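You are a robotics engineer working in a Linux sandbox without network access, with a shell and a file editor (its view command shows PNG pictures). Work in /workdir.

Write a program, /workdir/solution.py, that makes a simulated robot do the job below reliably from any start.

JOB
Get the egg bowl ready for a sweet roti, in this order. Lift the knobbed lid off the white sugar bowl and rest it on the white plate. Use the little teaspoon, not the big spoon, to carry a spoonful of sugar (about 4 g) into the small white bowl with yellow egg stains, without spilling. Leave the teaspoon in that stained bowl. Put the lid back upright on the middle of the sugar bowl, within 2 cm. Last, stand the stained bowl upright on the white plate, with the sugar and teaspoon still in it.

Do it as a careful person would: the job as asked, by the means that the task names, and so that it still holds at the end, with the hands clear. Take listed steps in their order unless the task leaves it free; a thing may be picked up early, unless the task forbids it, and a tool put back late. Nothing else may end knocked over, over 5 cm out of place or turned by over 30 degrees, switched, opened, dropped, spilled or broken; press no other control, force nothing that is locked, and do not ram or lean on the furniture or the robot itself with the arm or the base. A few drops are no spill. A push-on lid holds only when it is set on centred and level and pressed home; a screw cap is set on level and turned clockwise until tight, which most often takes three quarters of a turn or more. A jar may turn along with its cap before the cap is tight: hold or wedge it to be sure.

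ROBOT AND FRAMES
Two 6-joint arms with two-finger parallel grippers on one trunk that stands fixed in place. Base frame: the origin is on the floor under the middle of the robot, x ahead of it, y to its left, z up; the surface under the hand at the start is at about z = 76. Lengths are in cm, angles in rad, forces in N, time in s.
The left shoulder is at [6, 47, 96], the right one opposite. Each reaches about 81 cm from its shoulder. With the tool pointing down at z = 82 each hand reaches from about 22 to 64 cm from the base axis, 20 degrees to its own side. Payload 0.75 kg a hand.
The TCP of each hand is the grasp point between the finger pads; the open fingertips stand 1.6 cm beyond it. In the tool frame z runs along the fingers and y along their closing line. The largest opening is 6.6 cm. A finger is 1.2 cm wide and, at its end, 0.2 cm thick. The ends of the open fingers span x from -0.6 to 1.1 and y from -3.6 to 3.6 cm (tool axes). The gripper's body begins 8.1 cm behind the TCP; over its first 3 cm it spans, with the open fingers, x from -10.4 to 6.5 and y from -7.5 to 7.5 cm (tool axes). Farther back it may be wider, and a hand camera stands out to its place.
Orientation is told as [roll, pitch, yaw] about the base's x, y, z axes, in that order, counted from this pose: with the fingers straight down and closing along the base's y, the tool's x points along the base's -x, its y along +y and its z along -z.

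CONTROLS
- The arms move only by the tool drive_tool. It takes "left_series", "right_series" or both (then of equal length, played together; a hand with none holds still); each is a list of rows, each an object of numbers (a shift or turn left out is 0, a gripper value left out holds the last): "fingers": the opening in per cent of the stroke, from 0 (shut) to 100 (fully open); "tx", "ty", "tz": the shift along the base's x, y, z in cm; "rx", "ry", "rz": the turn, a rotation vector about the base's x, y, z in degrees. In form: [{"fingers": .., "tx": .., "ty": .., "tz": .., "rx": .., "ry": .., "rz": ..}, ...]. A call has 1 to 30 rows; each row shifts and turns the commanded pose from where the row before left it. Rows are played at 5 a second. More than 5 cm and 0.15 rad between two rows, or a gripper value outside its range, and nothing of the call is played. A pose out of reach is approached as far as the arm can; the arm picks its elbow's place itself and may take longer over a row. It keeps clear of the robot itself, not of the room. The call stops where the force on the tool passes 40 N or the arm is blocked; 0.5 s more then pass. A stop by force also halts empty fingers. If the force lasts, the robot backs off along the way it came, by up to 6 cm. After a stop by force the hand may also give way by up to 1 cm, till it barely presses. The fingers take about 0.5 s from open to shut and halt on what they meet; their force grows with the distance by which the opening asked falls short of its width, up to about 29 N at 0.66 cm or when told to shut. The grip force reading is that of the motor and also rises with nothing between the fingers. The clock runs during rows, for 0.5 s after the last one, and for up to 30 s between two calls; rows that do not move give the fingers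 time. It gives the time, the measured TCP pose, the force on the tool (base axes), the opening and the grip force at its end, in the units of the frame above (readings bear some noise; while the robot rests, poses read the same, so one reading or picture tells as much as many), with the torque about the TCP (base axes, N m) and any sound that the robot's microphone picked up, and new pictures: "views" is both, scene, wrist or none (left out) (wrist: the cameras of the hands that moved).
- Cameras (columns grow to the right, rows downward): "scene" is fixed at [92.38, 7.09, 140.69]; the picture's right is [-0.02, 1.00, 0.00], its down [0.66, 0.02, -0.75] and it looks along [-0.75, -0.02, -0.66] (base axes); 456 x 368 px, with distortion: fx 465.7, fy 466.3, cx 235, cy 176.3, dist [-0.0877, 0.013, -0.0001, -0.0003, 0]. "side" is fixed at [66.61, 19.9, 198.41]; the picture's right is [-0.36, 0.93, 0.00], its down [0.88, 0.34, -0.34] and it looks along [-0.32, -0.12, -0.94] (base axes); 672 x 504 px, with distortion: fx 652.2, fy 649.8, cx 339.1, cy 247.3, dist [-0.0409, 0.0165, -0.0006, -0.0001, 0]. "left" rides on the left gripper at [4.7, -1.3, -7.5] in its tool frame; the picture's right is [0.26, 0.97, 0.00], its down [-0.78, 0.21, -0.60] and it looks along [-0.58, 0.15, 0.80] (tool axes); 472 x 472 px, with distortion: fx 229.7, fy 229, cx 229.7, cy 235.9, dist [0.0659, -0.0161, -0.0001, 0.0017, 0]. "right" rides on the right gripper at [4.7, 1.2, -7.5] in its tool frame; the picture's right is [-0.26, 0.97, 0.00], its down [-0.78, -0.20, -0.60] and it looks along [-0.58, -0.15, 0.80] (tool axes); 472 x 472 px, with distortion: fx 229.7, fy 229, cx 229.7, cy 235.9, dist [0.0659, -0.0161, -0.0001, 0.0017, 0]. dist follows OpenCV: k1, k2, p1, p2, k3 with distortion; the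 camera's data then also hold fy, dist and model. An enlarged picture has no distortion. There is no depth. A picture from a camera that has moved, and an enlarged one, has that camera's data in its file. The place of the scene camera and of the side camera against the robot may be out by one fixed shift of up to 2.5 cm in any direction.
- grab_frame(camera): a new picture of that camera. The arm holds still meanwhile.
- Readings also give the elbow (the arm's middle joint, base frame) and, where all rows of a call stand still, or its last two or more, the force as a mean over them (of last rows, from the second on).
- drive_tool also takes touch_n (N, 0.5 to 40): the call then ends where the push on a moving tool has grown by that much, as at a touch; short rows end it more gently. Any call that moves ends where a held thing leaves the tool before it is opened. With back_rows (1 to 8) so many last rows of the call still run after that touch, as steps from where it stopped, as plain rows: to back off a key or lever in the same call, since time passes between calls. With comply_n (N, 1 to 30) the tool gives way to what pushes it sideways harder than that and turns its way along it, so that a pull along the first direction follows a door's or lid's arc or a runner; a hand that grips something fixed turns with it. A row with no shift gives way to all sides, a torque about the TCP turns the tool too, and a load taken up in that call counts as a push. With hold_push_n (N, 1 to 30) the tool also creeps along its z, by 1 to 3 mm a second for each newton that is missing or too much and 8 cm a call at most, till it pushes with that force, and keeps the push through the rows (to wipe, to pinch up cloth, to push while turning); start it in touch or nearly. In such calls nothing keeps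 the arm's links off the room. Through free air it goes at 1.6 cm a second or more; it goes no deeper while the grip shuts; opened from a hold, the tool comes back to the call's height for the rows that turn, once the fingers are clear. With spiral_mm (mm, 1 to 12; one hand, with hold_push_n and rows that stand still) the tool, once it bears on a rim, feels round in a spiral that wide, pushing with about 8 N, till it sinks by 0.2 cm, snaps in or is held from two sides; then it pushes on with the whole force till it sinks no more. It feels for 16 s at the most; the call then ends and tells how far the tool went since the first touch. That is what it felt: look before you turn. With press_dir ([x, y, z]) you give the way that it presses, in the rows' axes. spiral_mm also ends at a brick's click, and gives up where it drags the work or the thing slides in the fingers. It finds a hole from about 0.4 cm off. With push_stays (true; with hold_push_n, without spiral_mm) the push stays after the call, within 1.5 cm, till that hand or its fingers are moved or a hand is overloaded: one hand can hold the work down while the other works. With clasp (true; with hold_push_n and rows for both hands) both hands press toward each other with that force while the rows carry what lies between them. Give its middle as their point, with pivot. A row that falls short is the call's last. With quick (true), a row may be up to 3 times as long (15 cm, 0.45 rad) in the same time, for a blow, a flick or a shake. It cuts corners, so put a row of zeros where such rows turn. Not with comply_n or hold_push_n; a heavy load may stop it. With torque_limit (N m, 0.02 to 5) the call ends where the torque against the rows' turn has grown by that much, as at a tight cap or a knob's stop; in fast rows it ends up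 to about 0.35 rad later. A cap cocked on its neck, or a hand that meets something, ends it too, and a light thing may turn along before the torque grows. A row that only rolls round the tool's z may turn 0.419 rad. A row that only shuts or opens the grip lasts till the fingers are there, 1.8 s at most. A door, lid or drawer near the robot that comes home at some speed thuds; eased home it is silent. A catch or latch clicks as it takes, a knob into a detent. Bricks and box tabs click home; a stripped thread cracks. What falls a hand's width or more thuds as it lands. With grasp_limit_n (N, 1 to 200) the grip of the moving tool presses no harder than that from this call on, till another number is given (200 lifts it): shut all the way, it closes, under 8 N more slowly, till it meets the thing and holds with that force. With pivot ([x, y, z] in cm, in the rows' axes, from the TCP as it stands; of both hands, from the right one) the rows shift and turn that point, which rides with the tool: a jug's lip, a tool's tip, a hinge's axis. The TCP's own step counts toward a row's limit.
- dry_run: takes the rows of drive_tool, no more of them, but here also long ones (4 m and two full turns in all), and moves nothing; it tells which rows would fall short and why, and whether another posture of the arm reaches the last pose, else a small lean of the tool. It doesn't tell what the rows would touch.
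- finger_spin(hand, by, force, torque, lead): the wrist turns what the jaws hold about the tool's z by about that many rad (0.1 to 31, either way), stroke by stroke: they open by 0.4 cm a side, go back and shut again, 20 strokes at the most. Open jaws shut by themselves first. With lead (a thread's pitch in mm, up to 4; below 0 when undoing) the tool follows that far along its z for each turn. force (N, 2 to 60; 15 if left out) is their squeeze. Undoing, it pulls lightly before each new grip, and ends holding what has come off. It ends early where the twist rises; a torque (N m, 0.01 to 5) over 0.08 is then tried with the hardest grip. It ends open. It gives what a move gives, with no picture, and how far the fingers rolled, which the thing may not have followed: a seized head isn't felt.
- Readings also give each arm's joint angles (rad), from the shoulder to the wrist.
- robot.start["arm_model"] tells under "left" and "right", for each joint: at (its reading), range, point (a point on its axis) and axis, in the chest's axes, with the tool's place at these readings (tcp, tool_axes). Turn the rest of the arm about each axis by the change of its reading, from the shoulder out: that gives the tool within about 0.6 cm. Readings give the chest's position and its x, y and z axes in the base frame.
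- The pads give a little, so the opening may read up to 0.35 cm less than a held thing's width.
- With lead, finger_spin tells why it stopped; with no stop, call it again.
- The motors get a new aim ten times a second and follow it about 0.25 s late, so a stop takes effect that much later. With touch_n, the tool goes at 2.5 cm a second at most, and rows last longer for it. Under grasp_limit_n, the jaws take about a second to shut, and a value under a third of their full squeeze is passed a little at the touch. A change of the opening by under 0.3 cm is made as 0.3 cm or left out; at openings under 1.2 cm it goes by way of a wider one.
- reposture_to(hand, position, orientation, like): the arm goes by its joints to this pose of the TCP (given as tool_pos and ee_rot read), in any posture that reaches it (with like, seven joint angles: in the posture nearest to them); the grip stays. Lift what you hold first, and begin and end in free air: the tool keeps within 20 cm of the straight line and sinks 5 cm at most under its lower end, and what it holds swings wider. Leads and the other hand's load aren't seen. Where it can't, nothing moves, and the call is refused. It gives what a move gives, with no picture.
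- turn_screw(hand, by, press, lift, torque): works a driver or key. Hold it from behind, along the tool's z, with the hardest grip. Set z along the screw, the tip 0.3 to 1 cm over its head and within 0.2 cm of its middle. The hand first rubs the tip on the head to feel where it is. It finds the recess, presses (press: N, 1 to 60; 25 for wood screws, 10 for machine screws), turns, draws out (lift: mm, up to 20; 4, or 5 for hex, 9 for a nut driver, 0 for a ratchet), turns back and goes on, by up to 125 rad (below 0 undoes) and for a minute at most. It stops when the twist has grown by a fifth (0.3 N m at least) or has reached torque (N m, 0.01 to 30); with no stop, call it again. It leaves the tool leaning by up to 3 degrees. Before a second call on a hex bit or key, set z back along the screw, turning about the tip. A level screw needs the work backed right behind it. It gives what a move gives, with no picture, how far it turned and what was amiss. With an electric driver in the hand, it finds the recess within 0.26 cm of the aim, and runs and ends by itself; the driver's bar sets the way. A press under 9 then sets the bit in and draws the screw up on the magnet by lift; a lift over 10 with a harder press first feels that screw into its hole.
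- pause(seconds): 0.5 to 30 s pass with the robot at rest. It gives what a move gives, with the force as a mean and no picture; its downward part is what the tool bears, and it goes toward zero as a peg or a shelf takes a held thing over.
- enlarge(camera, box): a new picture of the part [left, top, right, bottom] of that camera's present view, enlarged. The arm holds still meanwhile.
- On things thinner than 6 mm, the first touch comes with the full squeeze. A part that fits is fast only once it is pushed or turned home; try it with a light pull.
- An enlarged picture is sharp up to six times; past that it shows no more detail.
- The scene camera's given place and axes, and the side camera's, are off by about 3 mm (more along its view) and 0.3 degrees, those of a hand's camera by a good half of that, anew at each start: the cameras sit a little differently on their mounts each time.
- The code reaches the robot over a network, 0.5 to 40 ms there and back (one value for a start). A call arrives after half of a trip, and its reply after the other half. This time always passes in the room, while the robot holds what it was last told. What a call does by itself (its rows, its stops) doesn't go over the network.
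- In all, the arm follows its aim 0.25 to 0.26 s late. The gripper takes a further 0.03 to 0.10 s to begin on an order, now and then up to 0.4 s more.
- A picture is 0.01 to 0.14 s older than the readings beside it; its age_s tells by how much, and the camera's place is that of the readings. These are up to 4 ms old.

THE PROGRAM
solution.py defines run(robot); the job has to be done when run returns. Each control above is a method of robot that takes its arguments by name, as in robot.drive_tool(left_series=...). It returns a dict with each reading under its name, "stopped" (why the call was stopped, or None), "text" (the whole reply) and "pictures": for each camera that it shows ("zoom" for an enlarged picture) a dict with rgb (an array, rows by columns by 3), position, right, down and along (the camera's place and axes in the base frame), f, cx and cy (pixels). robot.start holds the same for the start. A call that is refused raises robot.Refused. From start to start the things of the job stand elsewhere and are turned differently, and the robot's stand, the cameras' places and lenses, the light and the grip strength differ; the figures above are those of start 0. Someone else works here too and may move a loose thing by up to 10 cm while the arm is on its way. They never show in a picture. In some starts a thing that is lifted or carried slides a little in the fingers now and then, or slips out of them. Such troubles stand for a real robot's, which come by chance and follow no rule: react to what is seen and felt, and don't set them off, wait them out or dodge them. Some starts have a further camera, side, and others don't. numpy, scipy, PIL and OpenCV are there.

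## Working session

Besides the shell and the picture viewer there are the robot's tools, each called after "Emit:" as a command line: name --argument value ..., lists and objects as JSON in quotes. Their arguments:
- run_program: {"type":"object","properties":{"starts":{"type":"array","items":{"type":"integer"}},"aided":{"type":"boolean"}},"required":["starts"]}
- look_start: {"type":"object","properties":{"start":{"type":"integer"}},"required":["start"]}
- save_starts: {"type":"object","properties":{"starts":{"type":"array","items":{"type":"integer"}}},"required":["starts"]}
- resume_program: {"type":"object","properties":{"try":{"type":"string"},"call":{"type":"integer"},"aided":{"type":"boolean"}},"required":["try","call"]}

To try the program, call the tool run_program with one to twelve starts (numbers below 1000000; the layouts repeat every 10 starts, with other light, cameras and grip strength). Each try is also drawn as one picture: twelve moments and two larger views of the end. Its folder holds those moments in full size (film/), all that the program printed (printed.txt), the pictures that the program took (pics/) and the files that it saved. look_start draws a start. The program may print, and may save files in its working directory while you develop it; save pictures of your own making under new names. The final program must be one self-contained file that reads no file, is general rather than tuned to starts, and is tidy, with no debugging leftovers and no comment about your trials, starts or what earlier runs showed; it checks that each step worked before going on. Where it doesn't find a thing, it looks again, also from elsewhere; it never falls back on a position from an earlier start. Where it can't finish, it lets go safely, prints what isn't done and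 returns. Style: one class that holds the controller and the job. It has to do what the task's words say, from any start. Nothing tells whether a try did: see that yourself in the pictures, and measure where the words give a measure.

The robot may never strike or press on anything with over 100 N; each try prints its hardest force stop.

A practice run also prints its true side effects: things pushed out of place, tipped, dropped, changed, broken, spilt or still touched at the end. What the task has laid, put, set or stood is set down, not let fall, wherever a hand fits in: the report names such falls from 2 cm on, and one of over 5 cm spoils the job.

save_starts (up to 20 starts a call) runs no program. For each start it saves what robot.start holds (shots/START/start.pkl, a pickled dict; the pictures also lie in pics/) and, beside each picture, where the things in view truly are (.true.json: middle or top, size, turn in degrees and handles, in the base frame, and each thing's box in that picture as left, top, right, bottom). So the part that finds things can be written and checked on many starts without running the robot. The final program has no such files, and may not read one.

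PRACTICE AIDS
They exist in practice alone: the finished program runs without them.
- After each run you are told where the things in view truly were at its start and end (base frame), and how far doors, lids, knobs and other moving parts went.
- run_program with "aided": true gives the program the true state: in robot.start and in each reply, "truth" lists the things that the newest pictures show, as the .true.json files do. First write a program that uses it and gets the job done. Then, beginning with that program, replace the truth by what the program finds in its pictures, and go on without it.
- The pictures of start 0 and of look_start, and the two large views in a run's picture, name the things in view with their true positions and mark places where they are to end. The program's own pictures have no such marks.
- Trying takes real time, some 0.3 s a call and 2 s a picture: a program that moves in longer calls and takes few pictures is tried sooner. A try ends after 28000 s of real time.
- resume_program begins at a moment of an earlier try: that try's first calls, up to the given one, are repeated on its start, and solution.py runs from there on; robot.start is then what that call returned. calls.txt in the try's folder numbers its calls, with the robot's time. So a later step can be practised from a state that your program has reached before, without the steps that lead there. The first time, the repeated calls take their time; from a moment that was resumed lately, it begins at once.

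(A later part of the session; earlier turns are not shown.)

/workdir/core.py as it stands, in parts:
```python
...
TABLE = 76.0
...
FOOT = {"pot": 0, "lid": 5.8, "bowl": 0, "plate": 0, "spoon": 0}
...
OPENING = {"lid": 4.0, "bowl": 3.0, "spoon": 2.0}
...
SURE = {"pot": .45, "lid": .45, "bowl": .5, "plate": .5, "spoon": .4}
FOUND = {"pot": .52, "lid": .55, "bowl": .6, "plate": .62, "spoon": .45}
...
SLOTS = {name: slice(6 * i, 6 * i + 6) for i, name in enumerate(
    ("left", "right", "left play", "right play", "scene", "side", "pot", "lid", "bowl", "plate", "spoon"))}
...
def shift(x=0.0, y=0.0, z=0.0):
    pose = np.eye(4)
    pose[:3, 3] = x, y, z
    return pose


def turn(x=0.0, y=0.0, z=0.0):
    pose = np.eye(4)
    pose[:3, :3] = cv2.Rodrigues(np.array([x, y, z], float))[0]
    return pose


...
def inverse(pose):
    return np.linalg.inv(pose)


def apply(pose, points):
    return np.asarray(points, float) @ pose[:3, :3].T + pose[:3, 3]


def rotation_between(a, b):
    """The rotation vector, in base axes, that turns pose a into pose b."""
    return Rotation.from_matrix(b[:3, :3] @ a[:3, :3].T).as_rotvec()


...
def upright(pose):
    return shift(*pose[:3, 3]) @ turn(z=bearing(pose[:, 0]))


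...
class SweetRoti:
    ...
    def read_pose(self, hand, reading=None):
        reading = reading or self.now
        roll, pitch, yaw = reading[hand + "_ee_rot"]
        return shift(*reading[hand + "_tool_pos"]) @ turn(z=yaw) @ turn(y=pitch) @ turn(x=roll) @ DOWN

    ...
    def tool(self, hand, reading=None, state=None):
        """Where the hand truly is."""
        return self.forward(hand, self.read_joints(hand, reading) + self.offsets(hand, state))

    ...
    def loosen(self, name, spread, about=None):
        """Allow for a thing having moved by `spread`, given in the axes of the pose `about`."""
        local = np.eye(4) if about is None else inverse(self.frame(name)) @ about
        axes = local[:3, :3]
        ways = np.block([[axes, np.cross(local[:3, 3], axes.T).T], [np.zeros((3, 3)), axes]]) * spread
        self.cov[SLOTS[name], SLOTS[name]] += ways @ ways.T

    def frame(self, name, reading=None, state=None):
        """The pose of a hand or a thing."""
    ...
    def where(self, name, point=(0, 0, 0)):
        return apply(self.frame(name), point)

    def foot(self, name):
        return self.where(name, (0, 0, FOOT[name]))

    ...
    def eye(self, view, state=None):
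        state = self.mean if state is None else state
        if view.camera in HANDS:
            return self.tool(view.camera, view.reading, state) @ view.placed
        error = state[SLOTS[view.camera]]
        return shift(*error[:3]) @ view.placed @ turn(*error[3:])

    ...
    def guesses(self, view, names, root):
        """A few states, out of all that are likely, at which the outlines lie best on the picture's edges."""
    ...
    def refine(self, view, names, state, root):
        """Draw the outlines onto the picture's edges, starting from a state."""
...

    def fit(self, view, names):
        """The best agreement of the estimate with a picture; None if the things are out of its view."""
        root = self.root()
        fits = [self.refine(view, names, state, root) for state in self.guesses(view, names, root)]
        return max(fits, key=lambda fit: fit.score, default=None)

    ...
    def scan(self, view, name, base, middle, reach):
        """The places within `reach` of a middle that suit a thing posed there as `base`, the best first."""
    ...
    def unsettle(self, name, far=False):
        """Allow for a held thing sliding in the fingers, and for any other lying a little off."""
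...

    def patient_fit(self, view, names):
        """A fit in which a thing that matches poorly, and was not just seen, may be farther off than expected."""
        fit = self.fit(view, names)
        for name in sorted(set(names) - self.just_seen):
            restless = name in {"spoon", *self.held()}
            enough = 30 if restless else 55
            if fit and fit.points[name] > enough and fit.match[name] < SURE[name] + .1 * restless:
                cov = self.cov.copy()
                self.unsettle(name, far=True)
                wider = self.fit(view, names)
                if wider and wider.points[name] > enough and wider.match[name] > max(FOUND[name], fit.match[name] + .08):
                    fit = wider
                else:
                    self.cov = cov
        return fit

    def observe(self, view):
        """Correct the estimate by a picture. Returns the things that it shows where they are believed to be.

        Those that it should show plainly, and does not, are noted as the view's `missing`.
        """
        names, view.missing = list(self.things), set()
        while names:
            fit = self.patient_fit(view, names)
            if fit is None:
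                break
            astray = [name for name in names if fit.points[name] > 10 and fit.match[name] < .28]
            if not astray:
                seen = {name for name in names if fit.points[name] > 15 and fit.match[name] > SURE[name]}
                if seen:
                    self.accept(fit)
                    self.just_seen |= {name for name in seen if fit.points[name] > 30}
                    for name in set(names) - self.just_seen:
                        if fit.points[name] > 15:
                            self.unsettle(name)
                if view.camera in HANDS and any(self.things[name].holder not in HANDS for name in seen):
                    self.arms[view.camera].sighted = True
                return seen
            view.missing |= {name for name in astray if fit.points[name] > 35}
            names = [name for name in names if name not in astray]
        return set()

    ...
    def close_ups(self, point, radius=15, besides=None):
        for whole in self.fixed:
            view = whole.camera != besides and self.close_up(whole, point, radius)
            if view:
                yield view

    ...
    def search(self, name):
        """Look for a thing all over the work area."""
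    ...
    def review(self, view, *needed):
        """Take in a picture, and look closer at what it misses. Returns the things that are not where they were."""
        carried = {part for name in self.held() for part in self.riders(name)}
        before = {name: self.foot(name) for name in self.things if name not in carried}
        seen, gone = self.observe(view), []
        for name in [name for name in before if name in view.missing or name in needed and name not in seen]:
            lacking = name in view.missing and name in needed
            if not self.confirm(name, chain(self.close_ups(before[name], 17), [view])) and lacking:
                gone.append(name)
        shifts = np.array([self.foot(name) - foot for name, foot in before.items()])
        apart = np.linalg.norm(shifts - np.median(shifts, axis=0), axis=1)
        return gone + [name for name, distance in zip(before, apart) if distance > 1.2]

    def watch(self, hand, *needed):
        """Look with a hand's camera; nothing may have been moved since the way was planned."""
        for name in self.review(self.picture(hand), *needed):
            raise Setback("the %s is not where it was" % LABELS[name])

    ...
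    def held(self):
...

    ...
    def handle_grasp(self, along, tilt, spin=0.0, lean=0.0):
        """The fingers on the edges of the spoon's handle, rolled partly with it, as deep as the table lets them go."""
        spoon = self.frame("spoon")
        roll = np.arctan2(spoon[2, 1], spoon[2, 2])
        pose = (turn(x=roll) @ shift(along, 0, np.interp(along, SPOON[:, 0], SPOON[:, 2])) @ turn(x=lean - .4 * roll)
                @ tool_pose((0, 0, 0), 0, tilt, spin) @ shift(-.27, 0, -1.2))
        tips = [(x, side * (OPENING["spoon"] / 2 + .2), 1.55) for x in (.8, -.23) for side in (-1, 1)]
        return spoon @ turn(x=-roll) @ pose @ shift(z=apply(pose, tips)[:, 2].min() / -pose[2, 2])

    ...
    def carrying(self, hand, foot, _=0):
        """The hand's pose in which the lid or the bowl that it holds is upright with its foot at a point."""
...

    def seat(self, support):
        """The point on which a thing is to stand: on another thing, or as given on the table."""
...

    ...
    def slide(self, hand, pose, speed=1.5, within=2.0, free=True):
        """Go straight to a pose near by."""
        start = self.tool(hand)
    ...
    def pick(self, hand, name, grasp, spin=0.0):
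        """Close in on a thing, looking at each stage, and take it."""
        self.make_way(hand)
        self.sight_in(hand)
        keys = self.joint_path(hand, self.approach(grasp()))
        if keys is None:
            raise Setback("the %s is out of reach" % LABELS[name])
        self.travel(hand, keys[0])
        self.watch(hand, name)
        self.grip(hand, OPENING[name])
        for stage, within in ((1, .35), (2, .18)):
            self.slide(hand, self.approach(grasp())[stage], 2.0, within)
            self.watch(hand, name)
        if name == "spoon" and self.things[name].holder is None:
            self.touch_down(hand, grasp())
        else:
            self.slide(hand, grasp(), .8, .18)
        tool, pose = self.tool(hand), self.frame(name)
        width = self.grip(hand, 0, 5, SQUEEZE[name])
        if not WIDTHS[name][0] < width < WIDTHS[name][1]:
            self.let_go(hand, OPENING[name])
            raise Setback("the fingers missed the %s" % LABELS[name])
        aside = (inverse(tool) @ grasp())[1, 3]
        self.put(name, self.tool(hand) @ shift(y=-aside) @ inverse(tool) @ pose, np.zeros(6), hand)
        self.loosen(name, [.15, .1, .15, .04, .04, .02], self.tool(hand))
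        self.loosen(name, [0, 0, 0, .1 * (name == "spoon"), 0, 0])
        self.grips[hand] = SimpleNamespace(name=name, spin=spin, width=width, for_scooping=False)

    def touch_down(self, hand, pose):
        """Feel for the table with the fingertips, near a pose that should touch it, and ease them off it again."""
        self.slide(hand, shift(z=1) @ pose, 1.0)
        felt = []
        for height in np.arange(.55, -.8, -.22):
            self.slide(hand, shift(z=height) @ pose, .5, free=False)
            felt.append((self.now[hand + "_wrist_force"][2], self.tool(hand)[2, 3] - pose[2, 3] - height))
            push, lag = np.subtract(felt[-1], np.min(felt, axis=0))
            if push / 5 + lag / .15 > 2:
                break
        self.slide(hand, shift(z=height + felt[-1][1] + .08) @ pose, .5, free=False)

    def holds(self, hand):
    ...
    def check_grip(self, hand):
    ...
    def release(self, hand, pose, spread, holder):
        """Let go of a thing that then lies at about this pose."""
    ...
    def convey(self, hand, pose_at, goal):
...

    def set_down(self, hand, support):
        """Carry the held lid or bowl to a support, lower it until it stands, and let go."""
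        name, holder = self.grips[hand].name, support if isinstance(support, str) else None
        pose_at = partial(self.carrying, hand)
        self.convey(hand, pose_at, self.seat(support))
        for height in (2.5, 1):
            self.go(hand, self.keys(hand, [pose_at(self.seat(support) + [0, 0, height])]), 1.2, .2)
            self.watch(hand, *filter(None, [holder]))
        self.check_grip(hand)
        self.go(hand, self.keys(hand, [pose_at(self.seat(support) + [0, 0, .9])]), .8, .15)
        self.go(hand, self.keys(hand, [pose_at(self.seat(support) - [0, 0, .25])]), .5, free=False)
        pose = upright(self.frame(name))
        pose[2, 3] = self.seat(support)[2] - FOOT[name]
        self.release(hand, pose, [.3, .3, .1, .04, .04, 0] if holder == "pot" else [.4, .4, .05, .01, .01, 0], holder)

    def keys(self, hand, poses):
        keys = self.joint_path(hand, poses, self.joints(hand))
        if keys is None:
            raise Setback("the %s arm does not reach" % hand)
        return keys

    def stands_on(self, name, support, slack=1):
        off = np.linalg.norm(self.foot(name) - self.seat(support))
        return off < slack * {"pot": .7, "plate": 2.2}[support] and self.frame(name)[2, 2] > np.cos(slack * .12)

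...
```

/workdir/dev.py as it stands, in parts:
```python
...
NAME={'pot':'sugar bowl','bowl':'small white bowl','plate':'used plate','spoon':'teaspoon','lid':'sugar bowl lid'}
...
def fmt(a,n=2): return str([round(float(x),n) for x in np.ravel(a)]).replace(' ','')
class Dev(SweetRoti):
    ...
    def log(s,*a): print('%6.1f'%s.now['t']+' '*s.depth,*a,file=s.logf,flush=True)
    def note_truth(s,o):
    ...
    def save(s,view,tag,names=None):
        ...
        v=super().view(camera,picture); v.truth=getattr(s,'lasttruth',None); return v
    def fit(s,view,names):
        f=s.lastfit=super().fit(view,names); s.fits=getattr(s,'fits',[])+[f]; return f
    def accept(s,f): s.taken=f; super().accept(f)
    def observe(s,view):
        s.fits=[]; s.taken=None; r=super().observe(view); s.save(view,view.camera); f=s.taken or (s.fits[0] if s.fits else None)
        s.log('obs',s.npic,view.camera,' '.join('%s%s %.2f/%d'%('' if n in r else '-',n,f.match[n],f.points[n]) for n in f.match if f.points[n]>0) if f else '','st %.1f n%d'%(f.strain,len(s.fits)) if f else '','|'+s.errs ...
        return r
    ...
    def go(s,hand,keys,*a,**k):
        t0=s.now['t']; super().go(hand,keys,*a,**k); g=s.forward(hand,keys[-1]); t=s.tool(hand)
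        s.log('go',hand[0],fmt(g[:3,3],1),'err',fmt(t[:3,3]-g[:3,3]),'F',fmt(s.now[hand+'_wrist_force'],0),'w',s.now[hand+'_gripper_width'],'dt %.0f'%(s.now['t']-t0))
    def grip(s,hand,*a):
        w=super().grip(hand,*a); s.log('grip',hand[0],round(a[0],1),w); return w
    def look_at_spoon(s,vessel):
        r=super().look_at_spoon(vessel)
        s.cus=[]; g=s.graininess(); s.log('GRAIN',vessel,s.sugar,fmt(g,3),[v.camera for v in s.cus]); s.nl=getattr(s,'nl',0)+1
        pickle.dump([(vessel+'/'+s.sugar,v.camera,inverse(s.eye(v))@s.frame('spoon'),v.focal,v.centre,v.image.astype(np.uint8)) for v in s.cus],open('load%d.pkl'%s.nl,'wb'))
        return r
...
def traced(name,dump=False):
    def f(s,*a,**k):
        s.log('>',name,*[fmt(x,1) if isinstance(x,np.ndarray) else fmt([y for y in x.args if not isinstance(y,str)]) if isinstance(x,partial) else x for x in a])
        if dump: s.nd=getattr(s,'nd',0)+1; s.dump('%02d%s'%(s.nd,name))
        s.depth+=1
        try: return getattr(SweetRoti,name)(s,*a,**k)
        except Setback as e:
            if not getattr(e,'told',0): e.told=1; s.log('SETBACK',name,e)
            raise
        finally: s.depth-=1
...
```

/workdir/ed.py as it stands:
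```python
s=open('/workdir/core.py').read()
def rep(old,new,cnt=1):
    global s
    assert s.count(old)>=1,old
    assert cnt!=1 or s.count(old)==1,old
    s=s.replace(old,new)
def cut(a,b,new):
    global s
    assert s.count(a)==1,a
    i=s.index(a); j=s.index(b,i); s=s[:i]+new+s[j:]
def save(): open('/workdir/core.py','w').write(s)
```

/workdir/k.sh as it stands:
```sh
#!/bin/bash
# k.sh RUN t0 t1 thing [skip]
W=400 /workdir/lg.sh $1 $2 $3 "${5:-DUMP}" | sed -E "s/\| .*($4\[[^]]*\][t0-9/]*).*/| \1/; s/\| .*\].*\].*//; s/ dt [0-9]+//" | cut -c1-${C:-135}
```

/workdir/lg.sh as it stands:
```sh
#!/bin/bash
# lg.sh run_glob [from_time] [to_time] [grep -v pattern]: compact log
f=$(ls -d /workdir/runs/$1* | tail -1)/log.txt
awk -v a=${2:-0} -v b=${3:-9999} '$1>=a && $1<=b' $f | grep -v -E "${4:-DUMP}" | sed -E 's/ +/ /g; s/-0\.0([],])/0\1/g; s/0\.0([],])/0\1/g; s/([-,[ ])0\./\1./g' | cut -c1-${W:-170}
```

```bash
cd /workdir && cat > roll.sh <<'E'
#!/bin/bash
for d in runs/$1*; do echo -n "$(basename $d): "; awk '/> take_spoon/{f=1} /> scoop/{f=0} f' $d/log.txt | grep -E "obs|grip . 0|> turn|> pick" | sed -E 's/.*spoon\[[^]]*\]t?([0-9/]*)?.*/\1/; s/.*grip (.) 0 (.*)/G\1\2/; s/.*> turn.*/TURN/; s/.*> pick.*/P/; s/.*obs.*//' | tr '\n' ' ' | sed -E 's/ +/ /g'; awk '/> pour/{f=1} /GRAIN/{if(f)exit} f' $d/log.txt | grep obs | sed -E 's/.*spoon\[[^]]*\]t?([0-9/]*)?.*/\1/; s/.*obs.*//' | tr '\n' ' ' | sed 's/^/ S: /'; echo; done | cut -c1-220
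E
chmod +x roll.sh; ./roll.sh 034; ./k.sh 034_start64 195 262 lid "DUMP|GRAIN|grip . 6" | cut -c1-135
```

```text
034_start33: 5/0 TURN P 4/0 2/0 3/0 Gl0.49 0/2 2/3 P 23/3 16/3 17/3 16/3 16/3 17/3 P 17/3 17/3 15/3 15/3 14/3 Gr0.0 20/13 23/13 23/13 P 18/13 18/13 17/13 17/13 16/13 Gr0.0 15/13 14/13 14/13 P 15/13 15/13 15/13 15/13 14/1
034_start36:  P 2/0 2/0 3/0 Gr0.68  S: 5/4 3/3 2/3 2/3 
034_start43: 6/0 TURN P 5/0 6/0 7/0 6/0 Gr0.47 3/11 0/5 P 1/5 1/5 0/5 0/5 1/5 Gr0.7  S: 6/8 3/7 1/7 2/7 
034_start63: 4/0 TURN P 4/0 4/0 3/0 3/0 Gr0.48 4/11 P 2/0 2/0 3/0 Gr0.66  S: 4/4 3/3 5/3 3/3 
034_start64:  TURN P 3/0 Gr0.53 6/2 P 2/0 2/0 2/0 Gr0.65  S: 3/5 3/3 1/3 1/3 
034_start66:  P 2/0 2/0 2/0 Gr0.68  S: 4/3 3/3 2/3 2/3 
034_start73: 4/0 TURN P 4/0 3/0 7/0 10/0 Gr0.51 4/14 3/0 P 3/0 3/0 4/0 4/0 4/0 Gr0.66  S: 3/4 2/3 1/3 1/3 
034_start76:  P Gr0.66  S: 2/3 2/3 4/3 4/3 
 195.1 grip r 4.0 3.99
 197.0 go r [33.2,9.9,83.0] err [-.11,-.11,-.14] F [0,2.0,5.0] w 3.99
 197.0 obs 62 right lid .67/110 plate .80/41 st 1.9 n1 | lid[-.4,.1,.1]
 198.9 go r [34.0,11.5,81.3] err [-.03,-.07,-.15] F [-10,-18.0,4.0] w 3.99
 198.9 obs 63 right lid .75/104 plate .80/27 st 1.1 n1 | lid[-.4,.1,.1]
 201.2 go r [34.5,12.5,80.3] err [-.04,-.03,0] F [-10,-19.0,4.0] w 3.99
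 203.0 grip r 0 1.85
 203.0 > set_down right pot
 212.6 go r [42.3,-20.1,87.8] err [.03,.09,-.06] F [12.0,8.0,-7.0] w 1.85
 213.6 go r [42.3,-20.1,87.8] err [-.05,-.02,-.19] F [10,6.0,-10] w 1.85
 213.6 obs 64 right bowl .62/57 lid .67/78 pot .58/80 spoon .79/32 st 2.8 n2 | lid[-.6,-.1,0]t1/1
 213.6 SETBACK set_down the teaspoon is not where it was
 213.6 PRINT Setback: the teaspoon is not where it was.
 213.6 > regroup
 216.5 obs 65 scene bowl .91/123 lid .70/67 pot .66/139 plate .98/21 spoon .55/123 st 1.5 n1 | lid[-.6,-.1,0]t1/1
 216.5 > move lid pot
 216.5 obs 66 scene bowl .91/123 lid .51/68 pot .75/138 spoon .59/124 st 1.8 n1 | lid[-.6,-.1,0]t1/1
 216.5 > set_down right pot
 218.6 go r [42.6,-19.9,88.0] err [-.21,-.14,-.26] F [-8.0,-8.0,2.0] w 1.85
 219.5 go r [42.6,-19.9,88.0] err [.09,-.03,.02] F [-6.0,-5.0,-5.0] w 1.85
 219.5 obs 67 right bowl .72/57 lid .67/74 pot .54/64 spoon .54/31 st 1.9 n1 | lid[-.6,-.1,0]t0/1
 221.3 go r [42.6,-20,86.4] err [.02,.1,-.01] F [3.0,0,6.0] w 1.85
 221.3 obs 68 right bowl .59/53 lid .70/76 pot .55/80 -spoon .25/10 st 2.0 n1 | lid[-.7,-.1,0]t1/1
 222.6 go r [42.6,-19.9,86.3] err [.03,.05,.08] F [1.0,2.0,-1.0] w 1.85
 224.3 go r [42.6,-19.9,85.2] err [.34,.32,.96] F [-1.0,-3.0,13.0] w 1.85
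 226.5 grip r 3.2 3.15
 228.7 go r [41.0,-21.1,88.6] err [.02,-.01,.05] F [11.0,8.0,-8.0] w 3.15
 230.2 go r [39.8,-21.9,93.3] err [-.06,.12,.08] F [3.0,4.0,-10] w 3.15
 231.2 obs 69 right bowl .67/140 -lid .32/78 pot .47/38 -plate .44/22 spoon .55/129 st 2.2 n2 | lid[-.3,0,-.5]t0/7
 231.2 obs 70 scene bowl .90/122 lid .55/103 -pot .42/120 spoon .60/127 st 2.3 n2 | lid[-.3,-.5,-.4]t1/7
 231.2 FIND 71 scene pot True .75/1.0 .34/1.0 .36/1.0 .35/1.0 [42.7,-19.7,76.0] None
 231.2 obs 72 scene bowl .89/117 lid .59/110 pot .76/119 spoon .65/126 st 1.0 n1 | lid[-.4,-.4,-.3]t1/7
 231.2 obs 73 scene bowl .88/122 lid .72/109 pot .57/121 plate .97/21 spoon .53/126 st .8 n1 | lid[-.4,-.5,-.4]t2/7
 231.2 > serve
 231.2 > move bowl plate
 231.2 obs 74 scene bowl .88/82 plate .98/21 spoon .44/43 st .6 n1 | lid[-.4,-.5,-.4]t2/7
 231.2 obs 75 scene bowl .91/122 lid .64/111 pot .77/120 plate .93/17 spoon .64/125 st .6 n1 | lid[-.4,-.5,-.3]t2/7
 231.2 > pick right bowl [.31,-1.57,-.6] -1.5707963267948966
 231.2 > sight_in right
 239.9 go r [42.0,-8.1,92.3] err [-.04,-.04,-.05] F [-12.0,-16.0,-3.0] w 6.59
 239.9 obs 76 right bowl .95/68 lid .54/96 pot .80/96 spoon .48/140 st 1.8 n2 | lid[-.4,-.2,-.1]t2/7
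 241.8 grip r 3.0 3.0
 243.6 go r [41.7,-8.1,85.3] err [-.06,.09,.08] F [3.0,3.0,5.0] w 3.0
 243.6 obs 77 right bowl .93/39 -lid .40/91 pot .61/71 spoon .45/66 st 1.4 n3 | lid[-.5,-.2,-.1]t2/7
 246.8 go r [42.4,-8.0,82.9] err [.06,.07,-.03] F [9.0,11.0,0] w 3.0
 246.8 obs 78 right bowl .75/28 -lid .38/99 pot .68/59 spoon .46/54 st 1.3 n3 | lid[-.5,-.1,-.1]t2/7
 249.1 go r [42.9,-8.0,81.5] err [.08,.08,.08] F [-11.0,-13.0,3.0] w 3.0
 251.8 grip r 0 .29
 251.8 > set_down right plate
 260.5 go r [32.2,7.1,84.6] err [-.19,.02,-.18] F [3.0,4.0,6.0] w .27
 261.4 go r [32.2,7.1,84.6] err [-.06,-.14,-.03] F [-8.0,-13.0,-5.0] w .27
 261.4 obs 79 right -bowl .37/24 -pot .10/19 -plate .98/13 -spoon .21/53 st 1.4 n3 | lid[-.5,-.1,-.1]t2/7
 261.4 obs 80 scene bowl .64/28 plate .84/16 spoon .80/37 st 4.5 n2 | lid[-.5,-.1,-.1]t2/7
```

```bash
cd /workdir && for d in runs/02[068]_* runs/034*; do awk -v n=$(basename $d) '/> set_down \w+ pot/||/> set_down (left|right) pot/{f=1} f&&/ go /{last=$0} f&&/ obs /{o=$0} f&&/grip/{match(o,/lid\[[^]]*\]/);a=substr(o,RSTART+4,RLENGTH-5);match(o,/pot\[[^]]*\]/);b=substr(o,RSTART+4,RLENGTH-5);split(a,A,",");split(b,B,","); match(last,/err \[[^]]*\] F \[[^]]*\]/); printf "%s %s rel %.1f %.1f %.1f %s\n",n,$3,A[1]-B[1],A[2]-B[2],A[3]-B[3],substr(last,RSTART,RLENGTH); f=0}' $d/log.txt; done | sed -E 's/_start/ /; s/([-[, ])0\./\1./g; s/\.0([],])/\1/g' | paste - - | cut -c1-140
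```

```text
020 33 l rel .1 .1 -.0 err [.03,-.01,.3] F [-11,20,5]	020 34 r rel -.1 .0 -.0 err [-.08,.09,.2] F [-,1,11]
020 36 l rel .0 .0 .1 err [.01,-.13,.26] F [-8,12,6]	020 38 l rel .0 .0 .0 err [-.04,.05,.28] F [-3,6,7]
020 39 l rel .0 .1 -.1 err [.08,-.07,.26] F [-3,7,7]	020 41 l rel -.1 .1 -.1 err [-.02,-.04,.27] F [4,-6,7]
026 42 l rel -.2 .1 .0 err [.08,-.01,.33] F [-10,16,6]	026 43 l rel -.2 .1 -.1 err [.04,-,.2] F [1,-4,6]
026 45 l rel -.1 .1 -.1 err [.17,.04,.34] F [,-1,7]	026 46 l rel .0 .1 .1 err [.06,.02,.15] F [1,-4,6]
026 47 l rel .0 .0 .0 err [.15,.01,.26] F [-7,14,6]	026 48 l rel -.2 .1 .1 err [.05,-.13,.91] F [-2,3,9]
026 49 l rel .0 .0 .0 	026 49 l rel .0 .1 -.0 err [-.02,-.05,.4] F [-5,8,7]
026 50 l rel -.1 .2 -.1 err [.04,-.11,.39] F [-15,24,4]	026 51 l rel -.1 .0 -.1 err [-.03,-.01,.34] F [-1,,7]
026 52 l rel -.2 .0 .0 err [.07,-.05,.27] F [4,-6,6]	026 55 l rel -.1 .1 .1 err [.04,-.08,.33] F [2,-4,8]
028 43 l rel .0 .1 -.1 err [-.05,-.05,.2] F [3,-4,7]	028 43 l rel .0 -.3 -.1 err [-.04,-.04,-.15] F [8,7,1]
028 43 r rel .1 .1 .0 err [.11,.06,.36] F [2,2,10]	028 44 r rel -.2 -.1 .1 err [.1,.06,.32] F [-3,1,10]
028 49 l rel -.2 .1 -.0 err [.01,-.1,.42] F [,-2,7]	028 54 r rel .2 .0 .1 err [.18,.06,.35] F [3,,9]
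028 57 l rel -.2 .2 .1 err [-.04,-.08,.44] F [3,-5,7]	028 58 l rel -.2 .1 .1 err [.05,-.09,.48] F [3,-4,9]
028 63 l rel .0 .0 -.0 err [.03,-,.3] F [-6,12,6]	028 64 r rel -.1 -.1 .1 err [.02,.07,.28] F [,-1,10]
034 33 l rel .0 .1 .0 err [-.06,-.08,.35] F [-3,7,6]	034 36 l rel -.2 .2 .0 err [-.08,-.24,.85] F [-8,14,7]
034 36 r rel -.1 .0 .1 err [.21,-.03,.4] F [3,-,10]	034 43 l rel -.2 .0 -.1 err [.19,-.09,.94] F [3,-5,9]
034 63 l rel -.1 .0 -.1 err [.11,,.35] F [-2,3,6]	034 64 l rel -.2 -.1 .0 err [-.05,-.02,-.19] F [10,6,-10]
034 64 r rel -.2 -.1 .0 err [.34,.32,.96] F [-1,-3,13]	034 66 l rel .0 .1 -.1 err [.02,-.13,.25] F [7,-10,6]
034 73 l rel -.1 .0 -.0 err [.01,-,.21] F [-,,6]	034 76 l rel -.1 .0 -.1 err [.15,-.21,1.05] F [-5,10,7]
```

```bash
cd /workdir && ./k.sh 034_start64 251 280 bowl "DUMP|GRAIN|grip . 6" | cut -c1-135; grep -h "grip . 0" runs/034*/log.txt | awk '$5<.4 && $5>0{printf "%s ",$5}'; python3 mont.py /tmp/m.png 4 400 runs/034_start64/o078*.jpg runs/034_start64/o079*.jpg runs/034_start64/o080*.jpg runs/034_start64/o08[12]*.jpg
```

```text
 251.8 grip r 0 .29
 251.8 > set_down right plate
 260.5 go r [32.2,7.1,84.6] err [-.19,.02,-.18] F [3.0,4.0,6.0] w .27
 261.4 go r [32.2,7.1,84.6] err [-.06,-.14,-.03] F [-8.0,-13.0,-5.0] w .27
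 261.4 obs 79 right -bowl .37/24 -pot .10/19 -plate .98/13 -spoon .21/53 st 1.4 n3 | bowl[-.1,.1,.6]t0/6
 261.4 obs 80 scene bowl .64/28 plate .84/16 spoon .80/37 st 4.5 n2 | bowl[-.7,.3,.2]t4/6
 265.4 go r [33.0,6.8,83.2] err [.07,-.09,-.01] F [-6.0,-12.0,-4.0] w .27
 265.4 obs 81 right -bowl .76/13 -pot .16/8 -plate .86/12 spoon .43/87 st 3.1 n2 | bowl[-.8,.3,.3]t2/6
 265.4 obs 82 scene bowl .87/25 -plate .60/13 spoon .56/42 st 1.5 n1 | bowl[-.6,.2,.3]t3/6
 265.4 obs 83 side bowl .86/81 plate .94/52 -spoon .35/136 st 1.6 n1 | bowl[-.4,.2,.1]t6/6
 272.9 go r [32.1,7.1,83.2] err [-.03,.09,.26] F [-6.0,-12.0,-4.0] w .27
 274.5 go r [32.1,7.1,82.1] err [.06,.17,.29] F [3.0,8.0,9.0] w .27
 275.8 grip r 1.6 1.57
 277.6 go r [31.5,5.9,85.2] err [.07,.08,.08] F [10,20,-5.0] w 1.57
 278.9 go r [31.1,4.9,91.2] err [0,.01,.17] F [2.0,5.0,-6.0] w 1.57
0.31 0.27 0.31 0.27 0.29 0.28 0.27 0.29 
```

View /tmp/m.png

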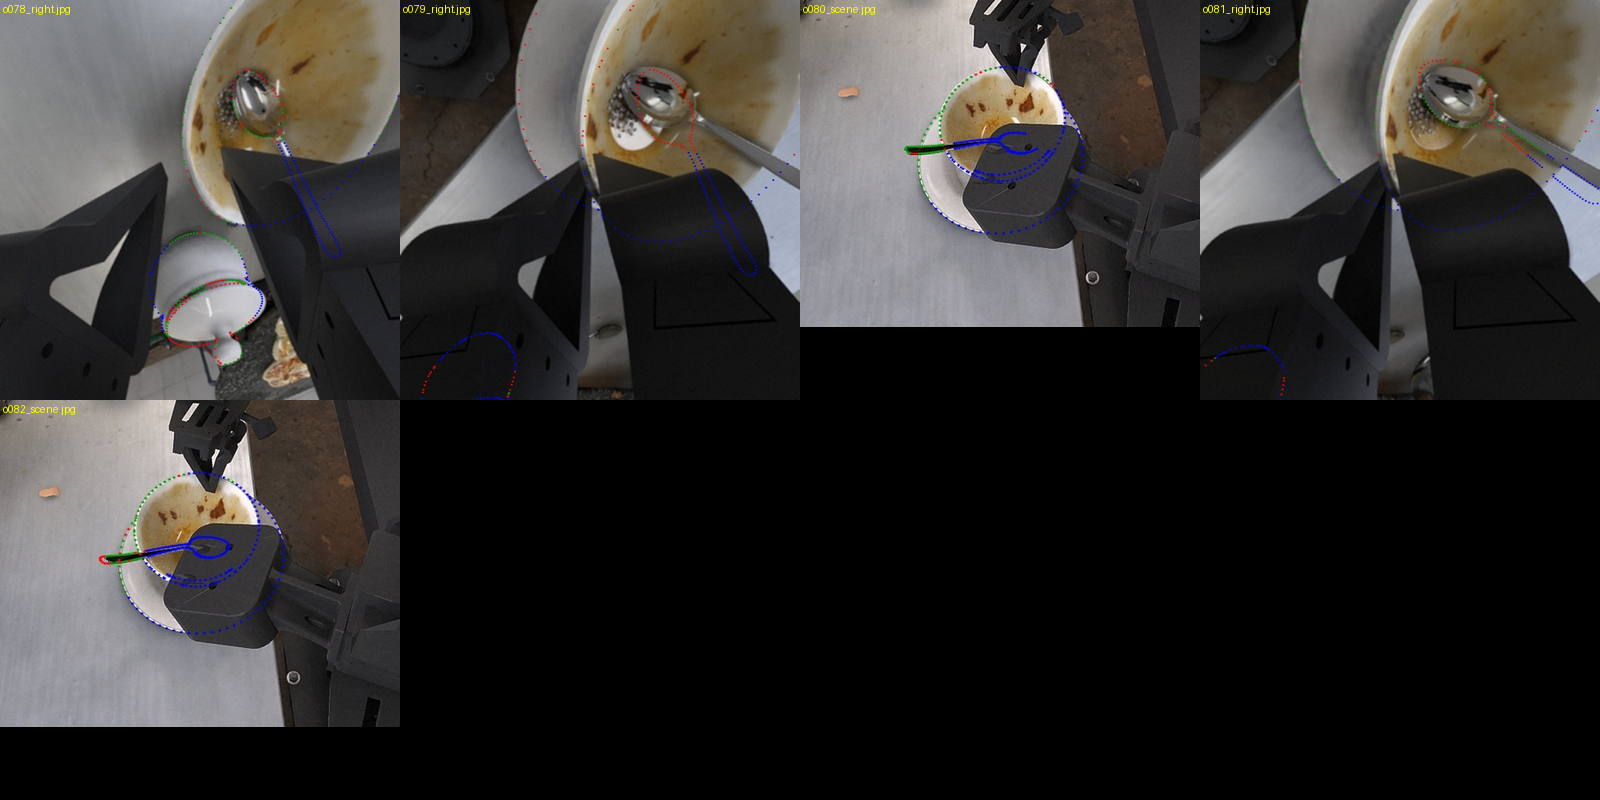

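```bash
cd /workdir && python3 - <<'E'
from ed import *
rep('''    def fit(self, view, names):
        """The best agreement of the estimate with a picture; None if the things are out of its view."""
        root = self.root()
        fits = [self.refine(view, names, state, root) for state in self.guesses(view, names, root)]
''','''    def fit(self, view, names, hints=()):
        """The best agreement of the estimate with a picture; None if the things are out of its view."""
        root = self.root()
        fits = [self.refine(view, names, state, root) for state in (*self.guesses(view, names, root), *hints)]
''')
cut('''    def patient_fit(self, view, names):''','''    def observe(self, view):''','''    def glints(self, view, state):
        """A state, changed so that the spoon lies where steel glints near its place on the table."""
        prior, self.mean = self.mean, state
        places = self.scan(view, "spoon", np.eye(4), np.r_[self.where("spoon")[:2], TABLE], 2)
        self.mean = prior
        for _, pose in places[:1]:
            change, hint = inverse(self.things["spoon"].pose) @ pose, state.copy()
            hint[SLOTS["spoon"]] = *change[:3, 3], *rotation_between(np.eye(4), change)
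            yield hint

    def patient_fit(self, view, names):
        """A fit in which a thing that matches poorly, and was not just seen, may be farther off than expected."""
        fit = self.fit(view, names)
        for name in sorted(set(names) - self.just_seen):
            lying = name == "spoon" and self.things[name].holder is None
            restless = name in {"spoon", *self.held()}
            enough = 30 if restless else 55
            if fit and fit.points[name] > enough and fit.match[name] < SURE[name] + .1 * restless + .07 * lying:
                cov = self.cov.copy()
                self.unsettle(name, far=True)
                wider = self.fit(view, names, self.glints(view, fit.state) if lying else ())
                bar = max(FOUND[name], fit.match[name] + .08)
                if wider and wider.points[name] > enough and wider.match[name] > bar:
                    fit = wider
                else:
                    self.cov = cov
        return fit

''')
rep('''        return gone + [name for name, distance in zip(before, apart) if distance > 1.2]
''','''        return gone + [name for name, distance in zip(before, apart)
                       if distance > 1.2 and (name in needed or self.things[name].holder is None)]
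''')
rep("turn(x=lean - .4 * roll)","turn(x=lean - .5 * roll)")
rep('''        """Feel for the table with the fingertips, near a pose that should touch it, and ease them off it again."""
''','''        """Feel for the table with the fingertips near a pose, and end so that they would just clear it when shut."""
''')
rep('''        self.slide(hand, shift(z=height + felt[-1][1] + .08) @ pose, .5, free=False)
''','''        height += felt[-1][1] + .08 - OPENING["spoon"] / 2 * abs(pose[2, 1])
        self.slide(hand, shift(z=height) @ pose, .5, free=False)
''')
rep('''        self.loosen(name, [.15, .1, .15, .04, .04, .02], self.tool(hand))
''','''        self.loosen(name, [.15, .1, .15, .08 if name == "bowl" else .04, .04, .02], self.tool(hand))
''')
cut('''    def set_down(self, hand, support):''','''    def keys(self''','''    def bring(self, hand, foot, speed, within=2.0, free=True):
        self.go(hand, self.keys(hand, [self.carrying(hand, foot)]), speed, within, free)

    def set_down(self, hand, support):
        """Carry the held lid or bowl to a support, lower it until it stands, and let go.

        A lid that comes to rest on the pot's rim is lifted and tried a little to each side.
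        """
        name, holder = self.grips[hand].name, support if isinstance(support, str) else None
        self.convey(hand, partial(self.carrying, hand), self.seat(support))
        self.bring(hand, self.seat(support) + [0, 0, 2.5], 1.2, .3)
        self.watch(hand, *filter(None, [holder]))
        for x, y in ((0, 0), (0, 0), (-.25, 0), (.25, 0), (0, -.25), (0, .25)):
            self.bring(hand, self.seat(support) + [x, y, 1.2], 1.2, .3)
            self.watch(hand, *filter(None, [holder]))
            for view in self.close_ups(self.seat(support), 12):
                self.observe(view)
            self.check_grip(hand)
            self.bring(hand, self.seat(support) + [x, y, .9], .8, .15)
            self.bring(hand, self.seat(support) + [x, y, -.25], .5, free=False)
            perched = holder == "pot" and self.foot(name)[2] - self.seat(support)[2] > .4
            if not perched:
                break
        pose = upright(self.frame(name))
        pose[2, 3] = self.seat(support)[2] - FOOT[name] + .3 * perched
        self.release(hand, pose, [.3, .3, .2, .06, .06, 0] if holder == "pot" else [.4, .4, .05, .01, .01, 0], holder)

''')
rep('''        off = np.linalg.norm(self.foot(name) - self.seat(support))
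''','''        off = np.linalg.norm((self.foot(name) - self.seat(support)) * [1, 1, 2])
''')
save()
d=open('dev.py').read()
d=d.replace("""    def fit(s,view,names):
        f=s.lastfit=super().fit(view,names)""","""    def fit(s,view,names,*a):
        f=s.lastfit=super().fit(view,names,*a)""")
d=d.replace("""        w=super().grip(hand,*a); s.log('grip',hand[0],round(a[0],1),w); return w""","""        w=super().grip(hand,*a); near=min(s.truth.values(),key=lambda t:np.linalg.norm(s.read_pose(hand)[:3,3]-t['centre']),default=None)
        s.log('grip',hand[0],round(a[0],1),w,*(['IN0'+fmt(apply(inverse(s.read_pose(hand)),s.truth[NAME['bowl']]['centre']),1)] if a[0]==0 and len(a)>2 and a[2]<100 and s.truth else [])); return w""")
d=d.replace("s.fits=[]; s.taken=None;","s.fits=[]; s.taken=None; s.note_truth(s.now);")
open('dev.py','w').write(d)
E
python3 -c "import dev"; grep -n "truth" dev.py | cut -c1-140; cat lib.py | grep -n truth | head -3
```

```text
19:        core.print=lambda *a:s.log("PRINT",*a); s.logf=open("log.txt","w"); s.npic=0; s.truth={}; s.lastfit=None
23:        super().__init__(robot); s.note_truth(robot.start)
26:    def note_truth(s,o):
27:        for t in o.get('truth') or []: s.truth[t['name']]=t
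30:        for t in s.now.get('truth') or []:
35:        for t in s.now.get('truth') or []:
42:        v=super().view(camera,picture); v.truth=getattr(s,'lasttruth',None); return v
47:        s.fits=[]; s.taken=None; s.note_truth(s.now); r=super().observe(view); s.save(view,view.camera); f=s.taken or (s.fits[0] if s.fit
60:        w=super().grip(hand,*a); near=min(s.truth.values(),key=lambda t:np.linalg.norm(s.read_pose(hand)[:3,3]-t['centre']),default=None)
61:        s.log('grip',hand[0],round(a[0],1),w,*(['IN0'+fmt(apply(inverse(s.read_pose(hand)),s.truth[NAME['bowl']]['centre']),1)] if a[0]==
```

```bash
cd /workdir && python3 - <<'E'
d=open('dev.py').read()
d=d.replace("""'dt %.0f'%(s.now['t']-t0))""","""'dt %.0f'%(s.now['t']-t0),s.inhand(hand))
    def inhand(s,hand):
        s.note_truth(s.now)
        return ''.join('IN'+fmt(apply(inverse(s.read_pose(hand)),t['centre']),1) for t in s.now.get('truth') or [] if hand in s.grips and NAME[s.grips[hand].name]==t['name'])""")
d=d.replace("""        for t in s.now.get('truth') or []:
            for h,g in s.grips.items():
                if NAME[g.name]==t['name']: o+=' IN'+fmt(apply(inverse(s.read_pose(h)),t['centre']),1)
""","")
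i=d.index("        w=super().grip(hand,*a); near"); j=d.index("    def look_at_spoon")
d=d[:i]+"        w=super().grip(hand,*a); s.log('grip',hand[0],round(a[0],1),w); return w\n"+d[j:]
d=d.replace("""        try: return getattr(SweetRoti,name)(s,*a,**k)
""","""        try:
            r=getattr(SweetRoti,name)(s,*a,**k)
            if name=='pick': s.log('HELD',a[1],s.inhand(a[0]))
            return r
""")
open('dev.py','w').write(d)
E
cat > slides.py <<'E'
import sys,glob,re,numpy as np
for d in sorted(glob.glob('/workdir/runs/%s*'%sys.argv[1])):
    last=None; out=[]; name=''
    for l in open(d+'/log.txt'):
        m=re.search(r'HELD (\w+)',l)
        if m: name=m.group(1); last=None
        m=re.search(r'IN\[([^]]*)\]',l)
        if m:
            v=np.array(eval(m.group(1)))
            if last is not None and np.linalg.norm(v-last)>.55: out.append('%s@%s%s'%(name,l.split()[0],str(np.round(v-last,1).tolist()).replace(' ','')))
            last=v
    if out: print(d[-11:],' '.join(out)[:200])
E
python3 -c "import dev"
```

```text
(no output)
```

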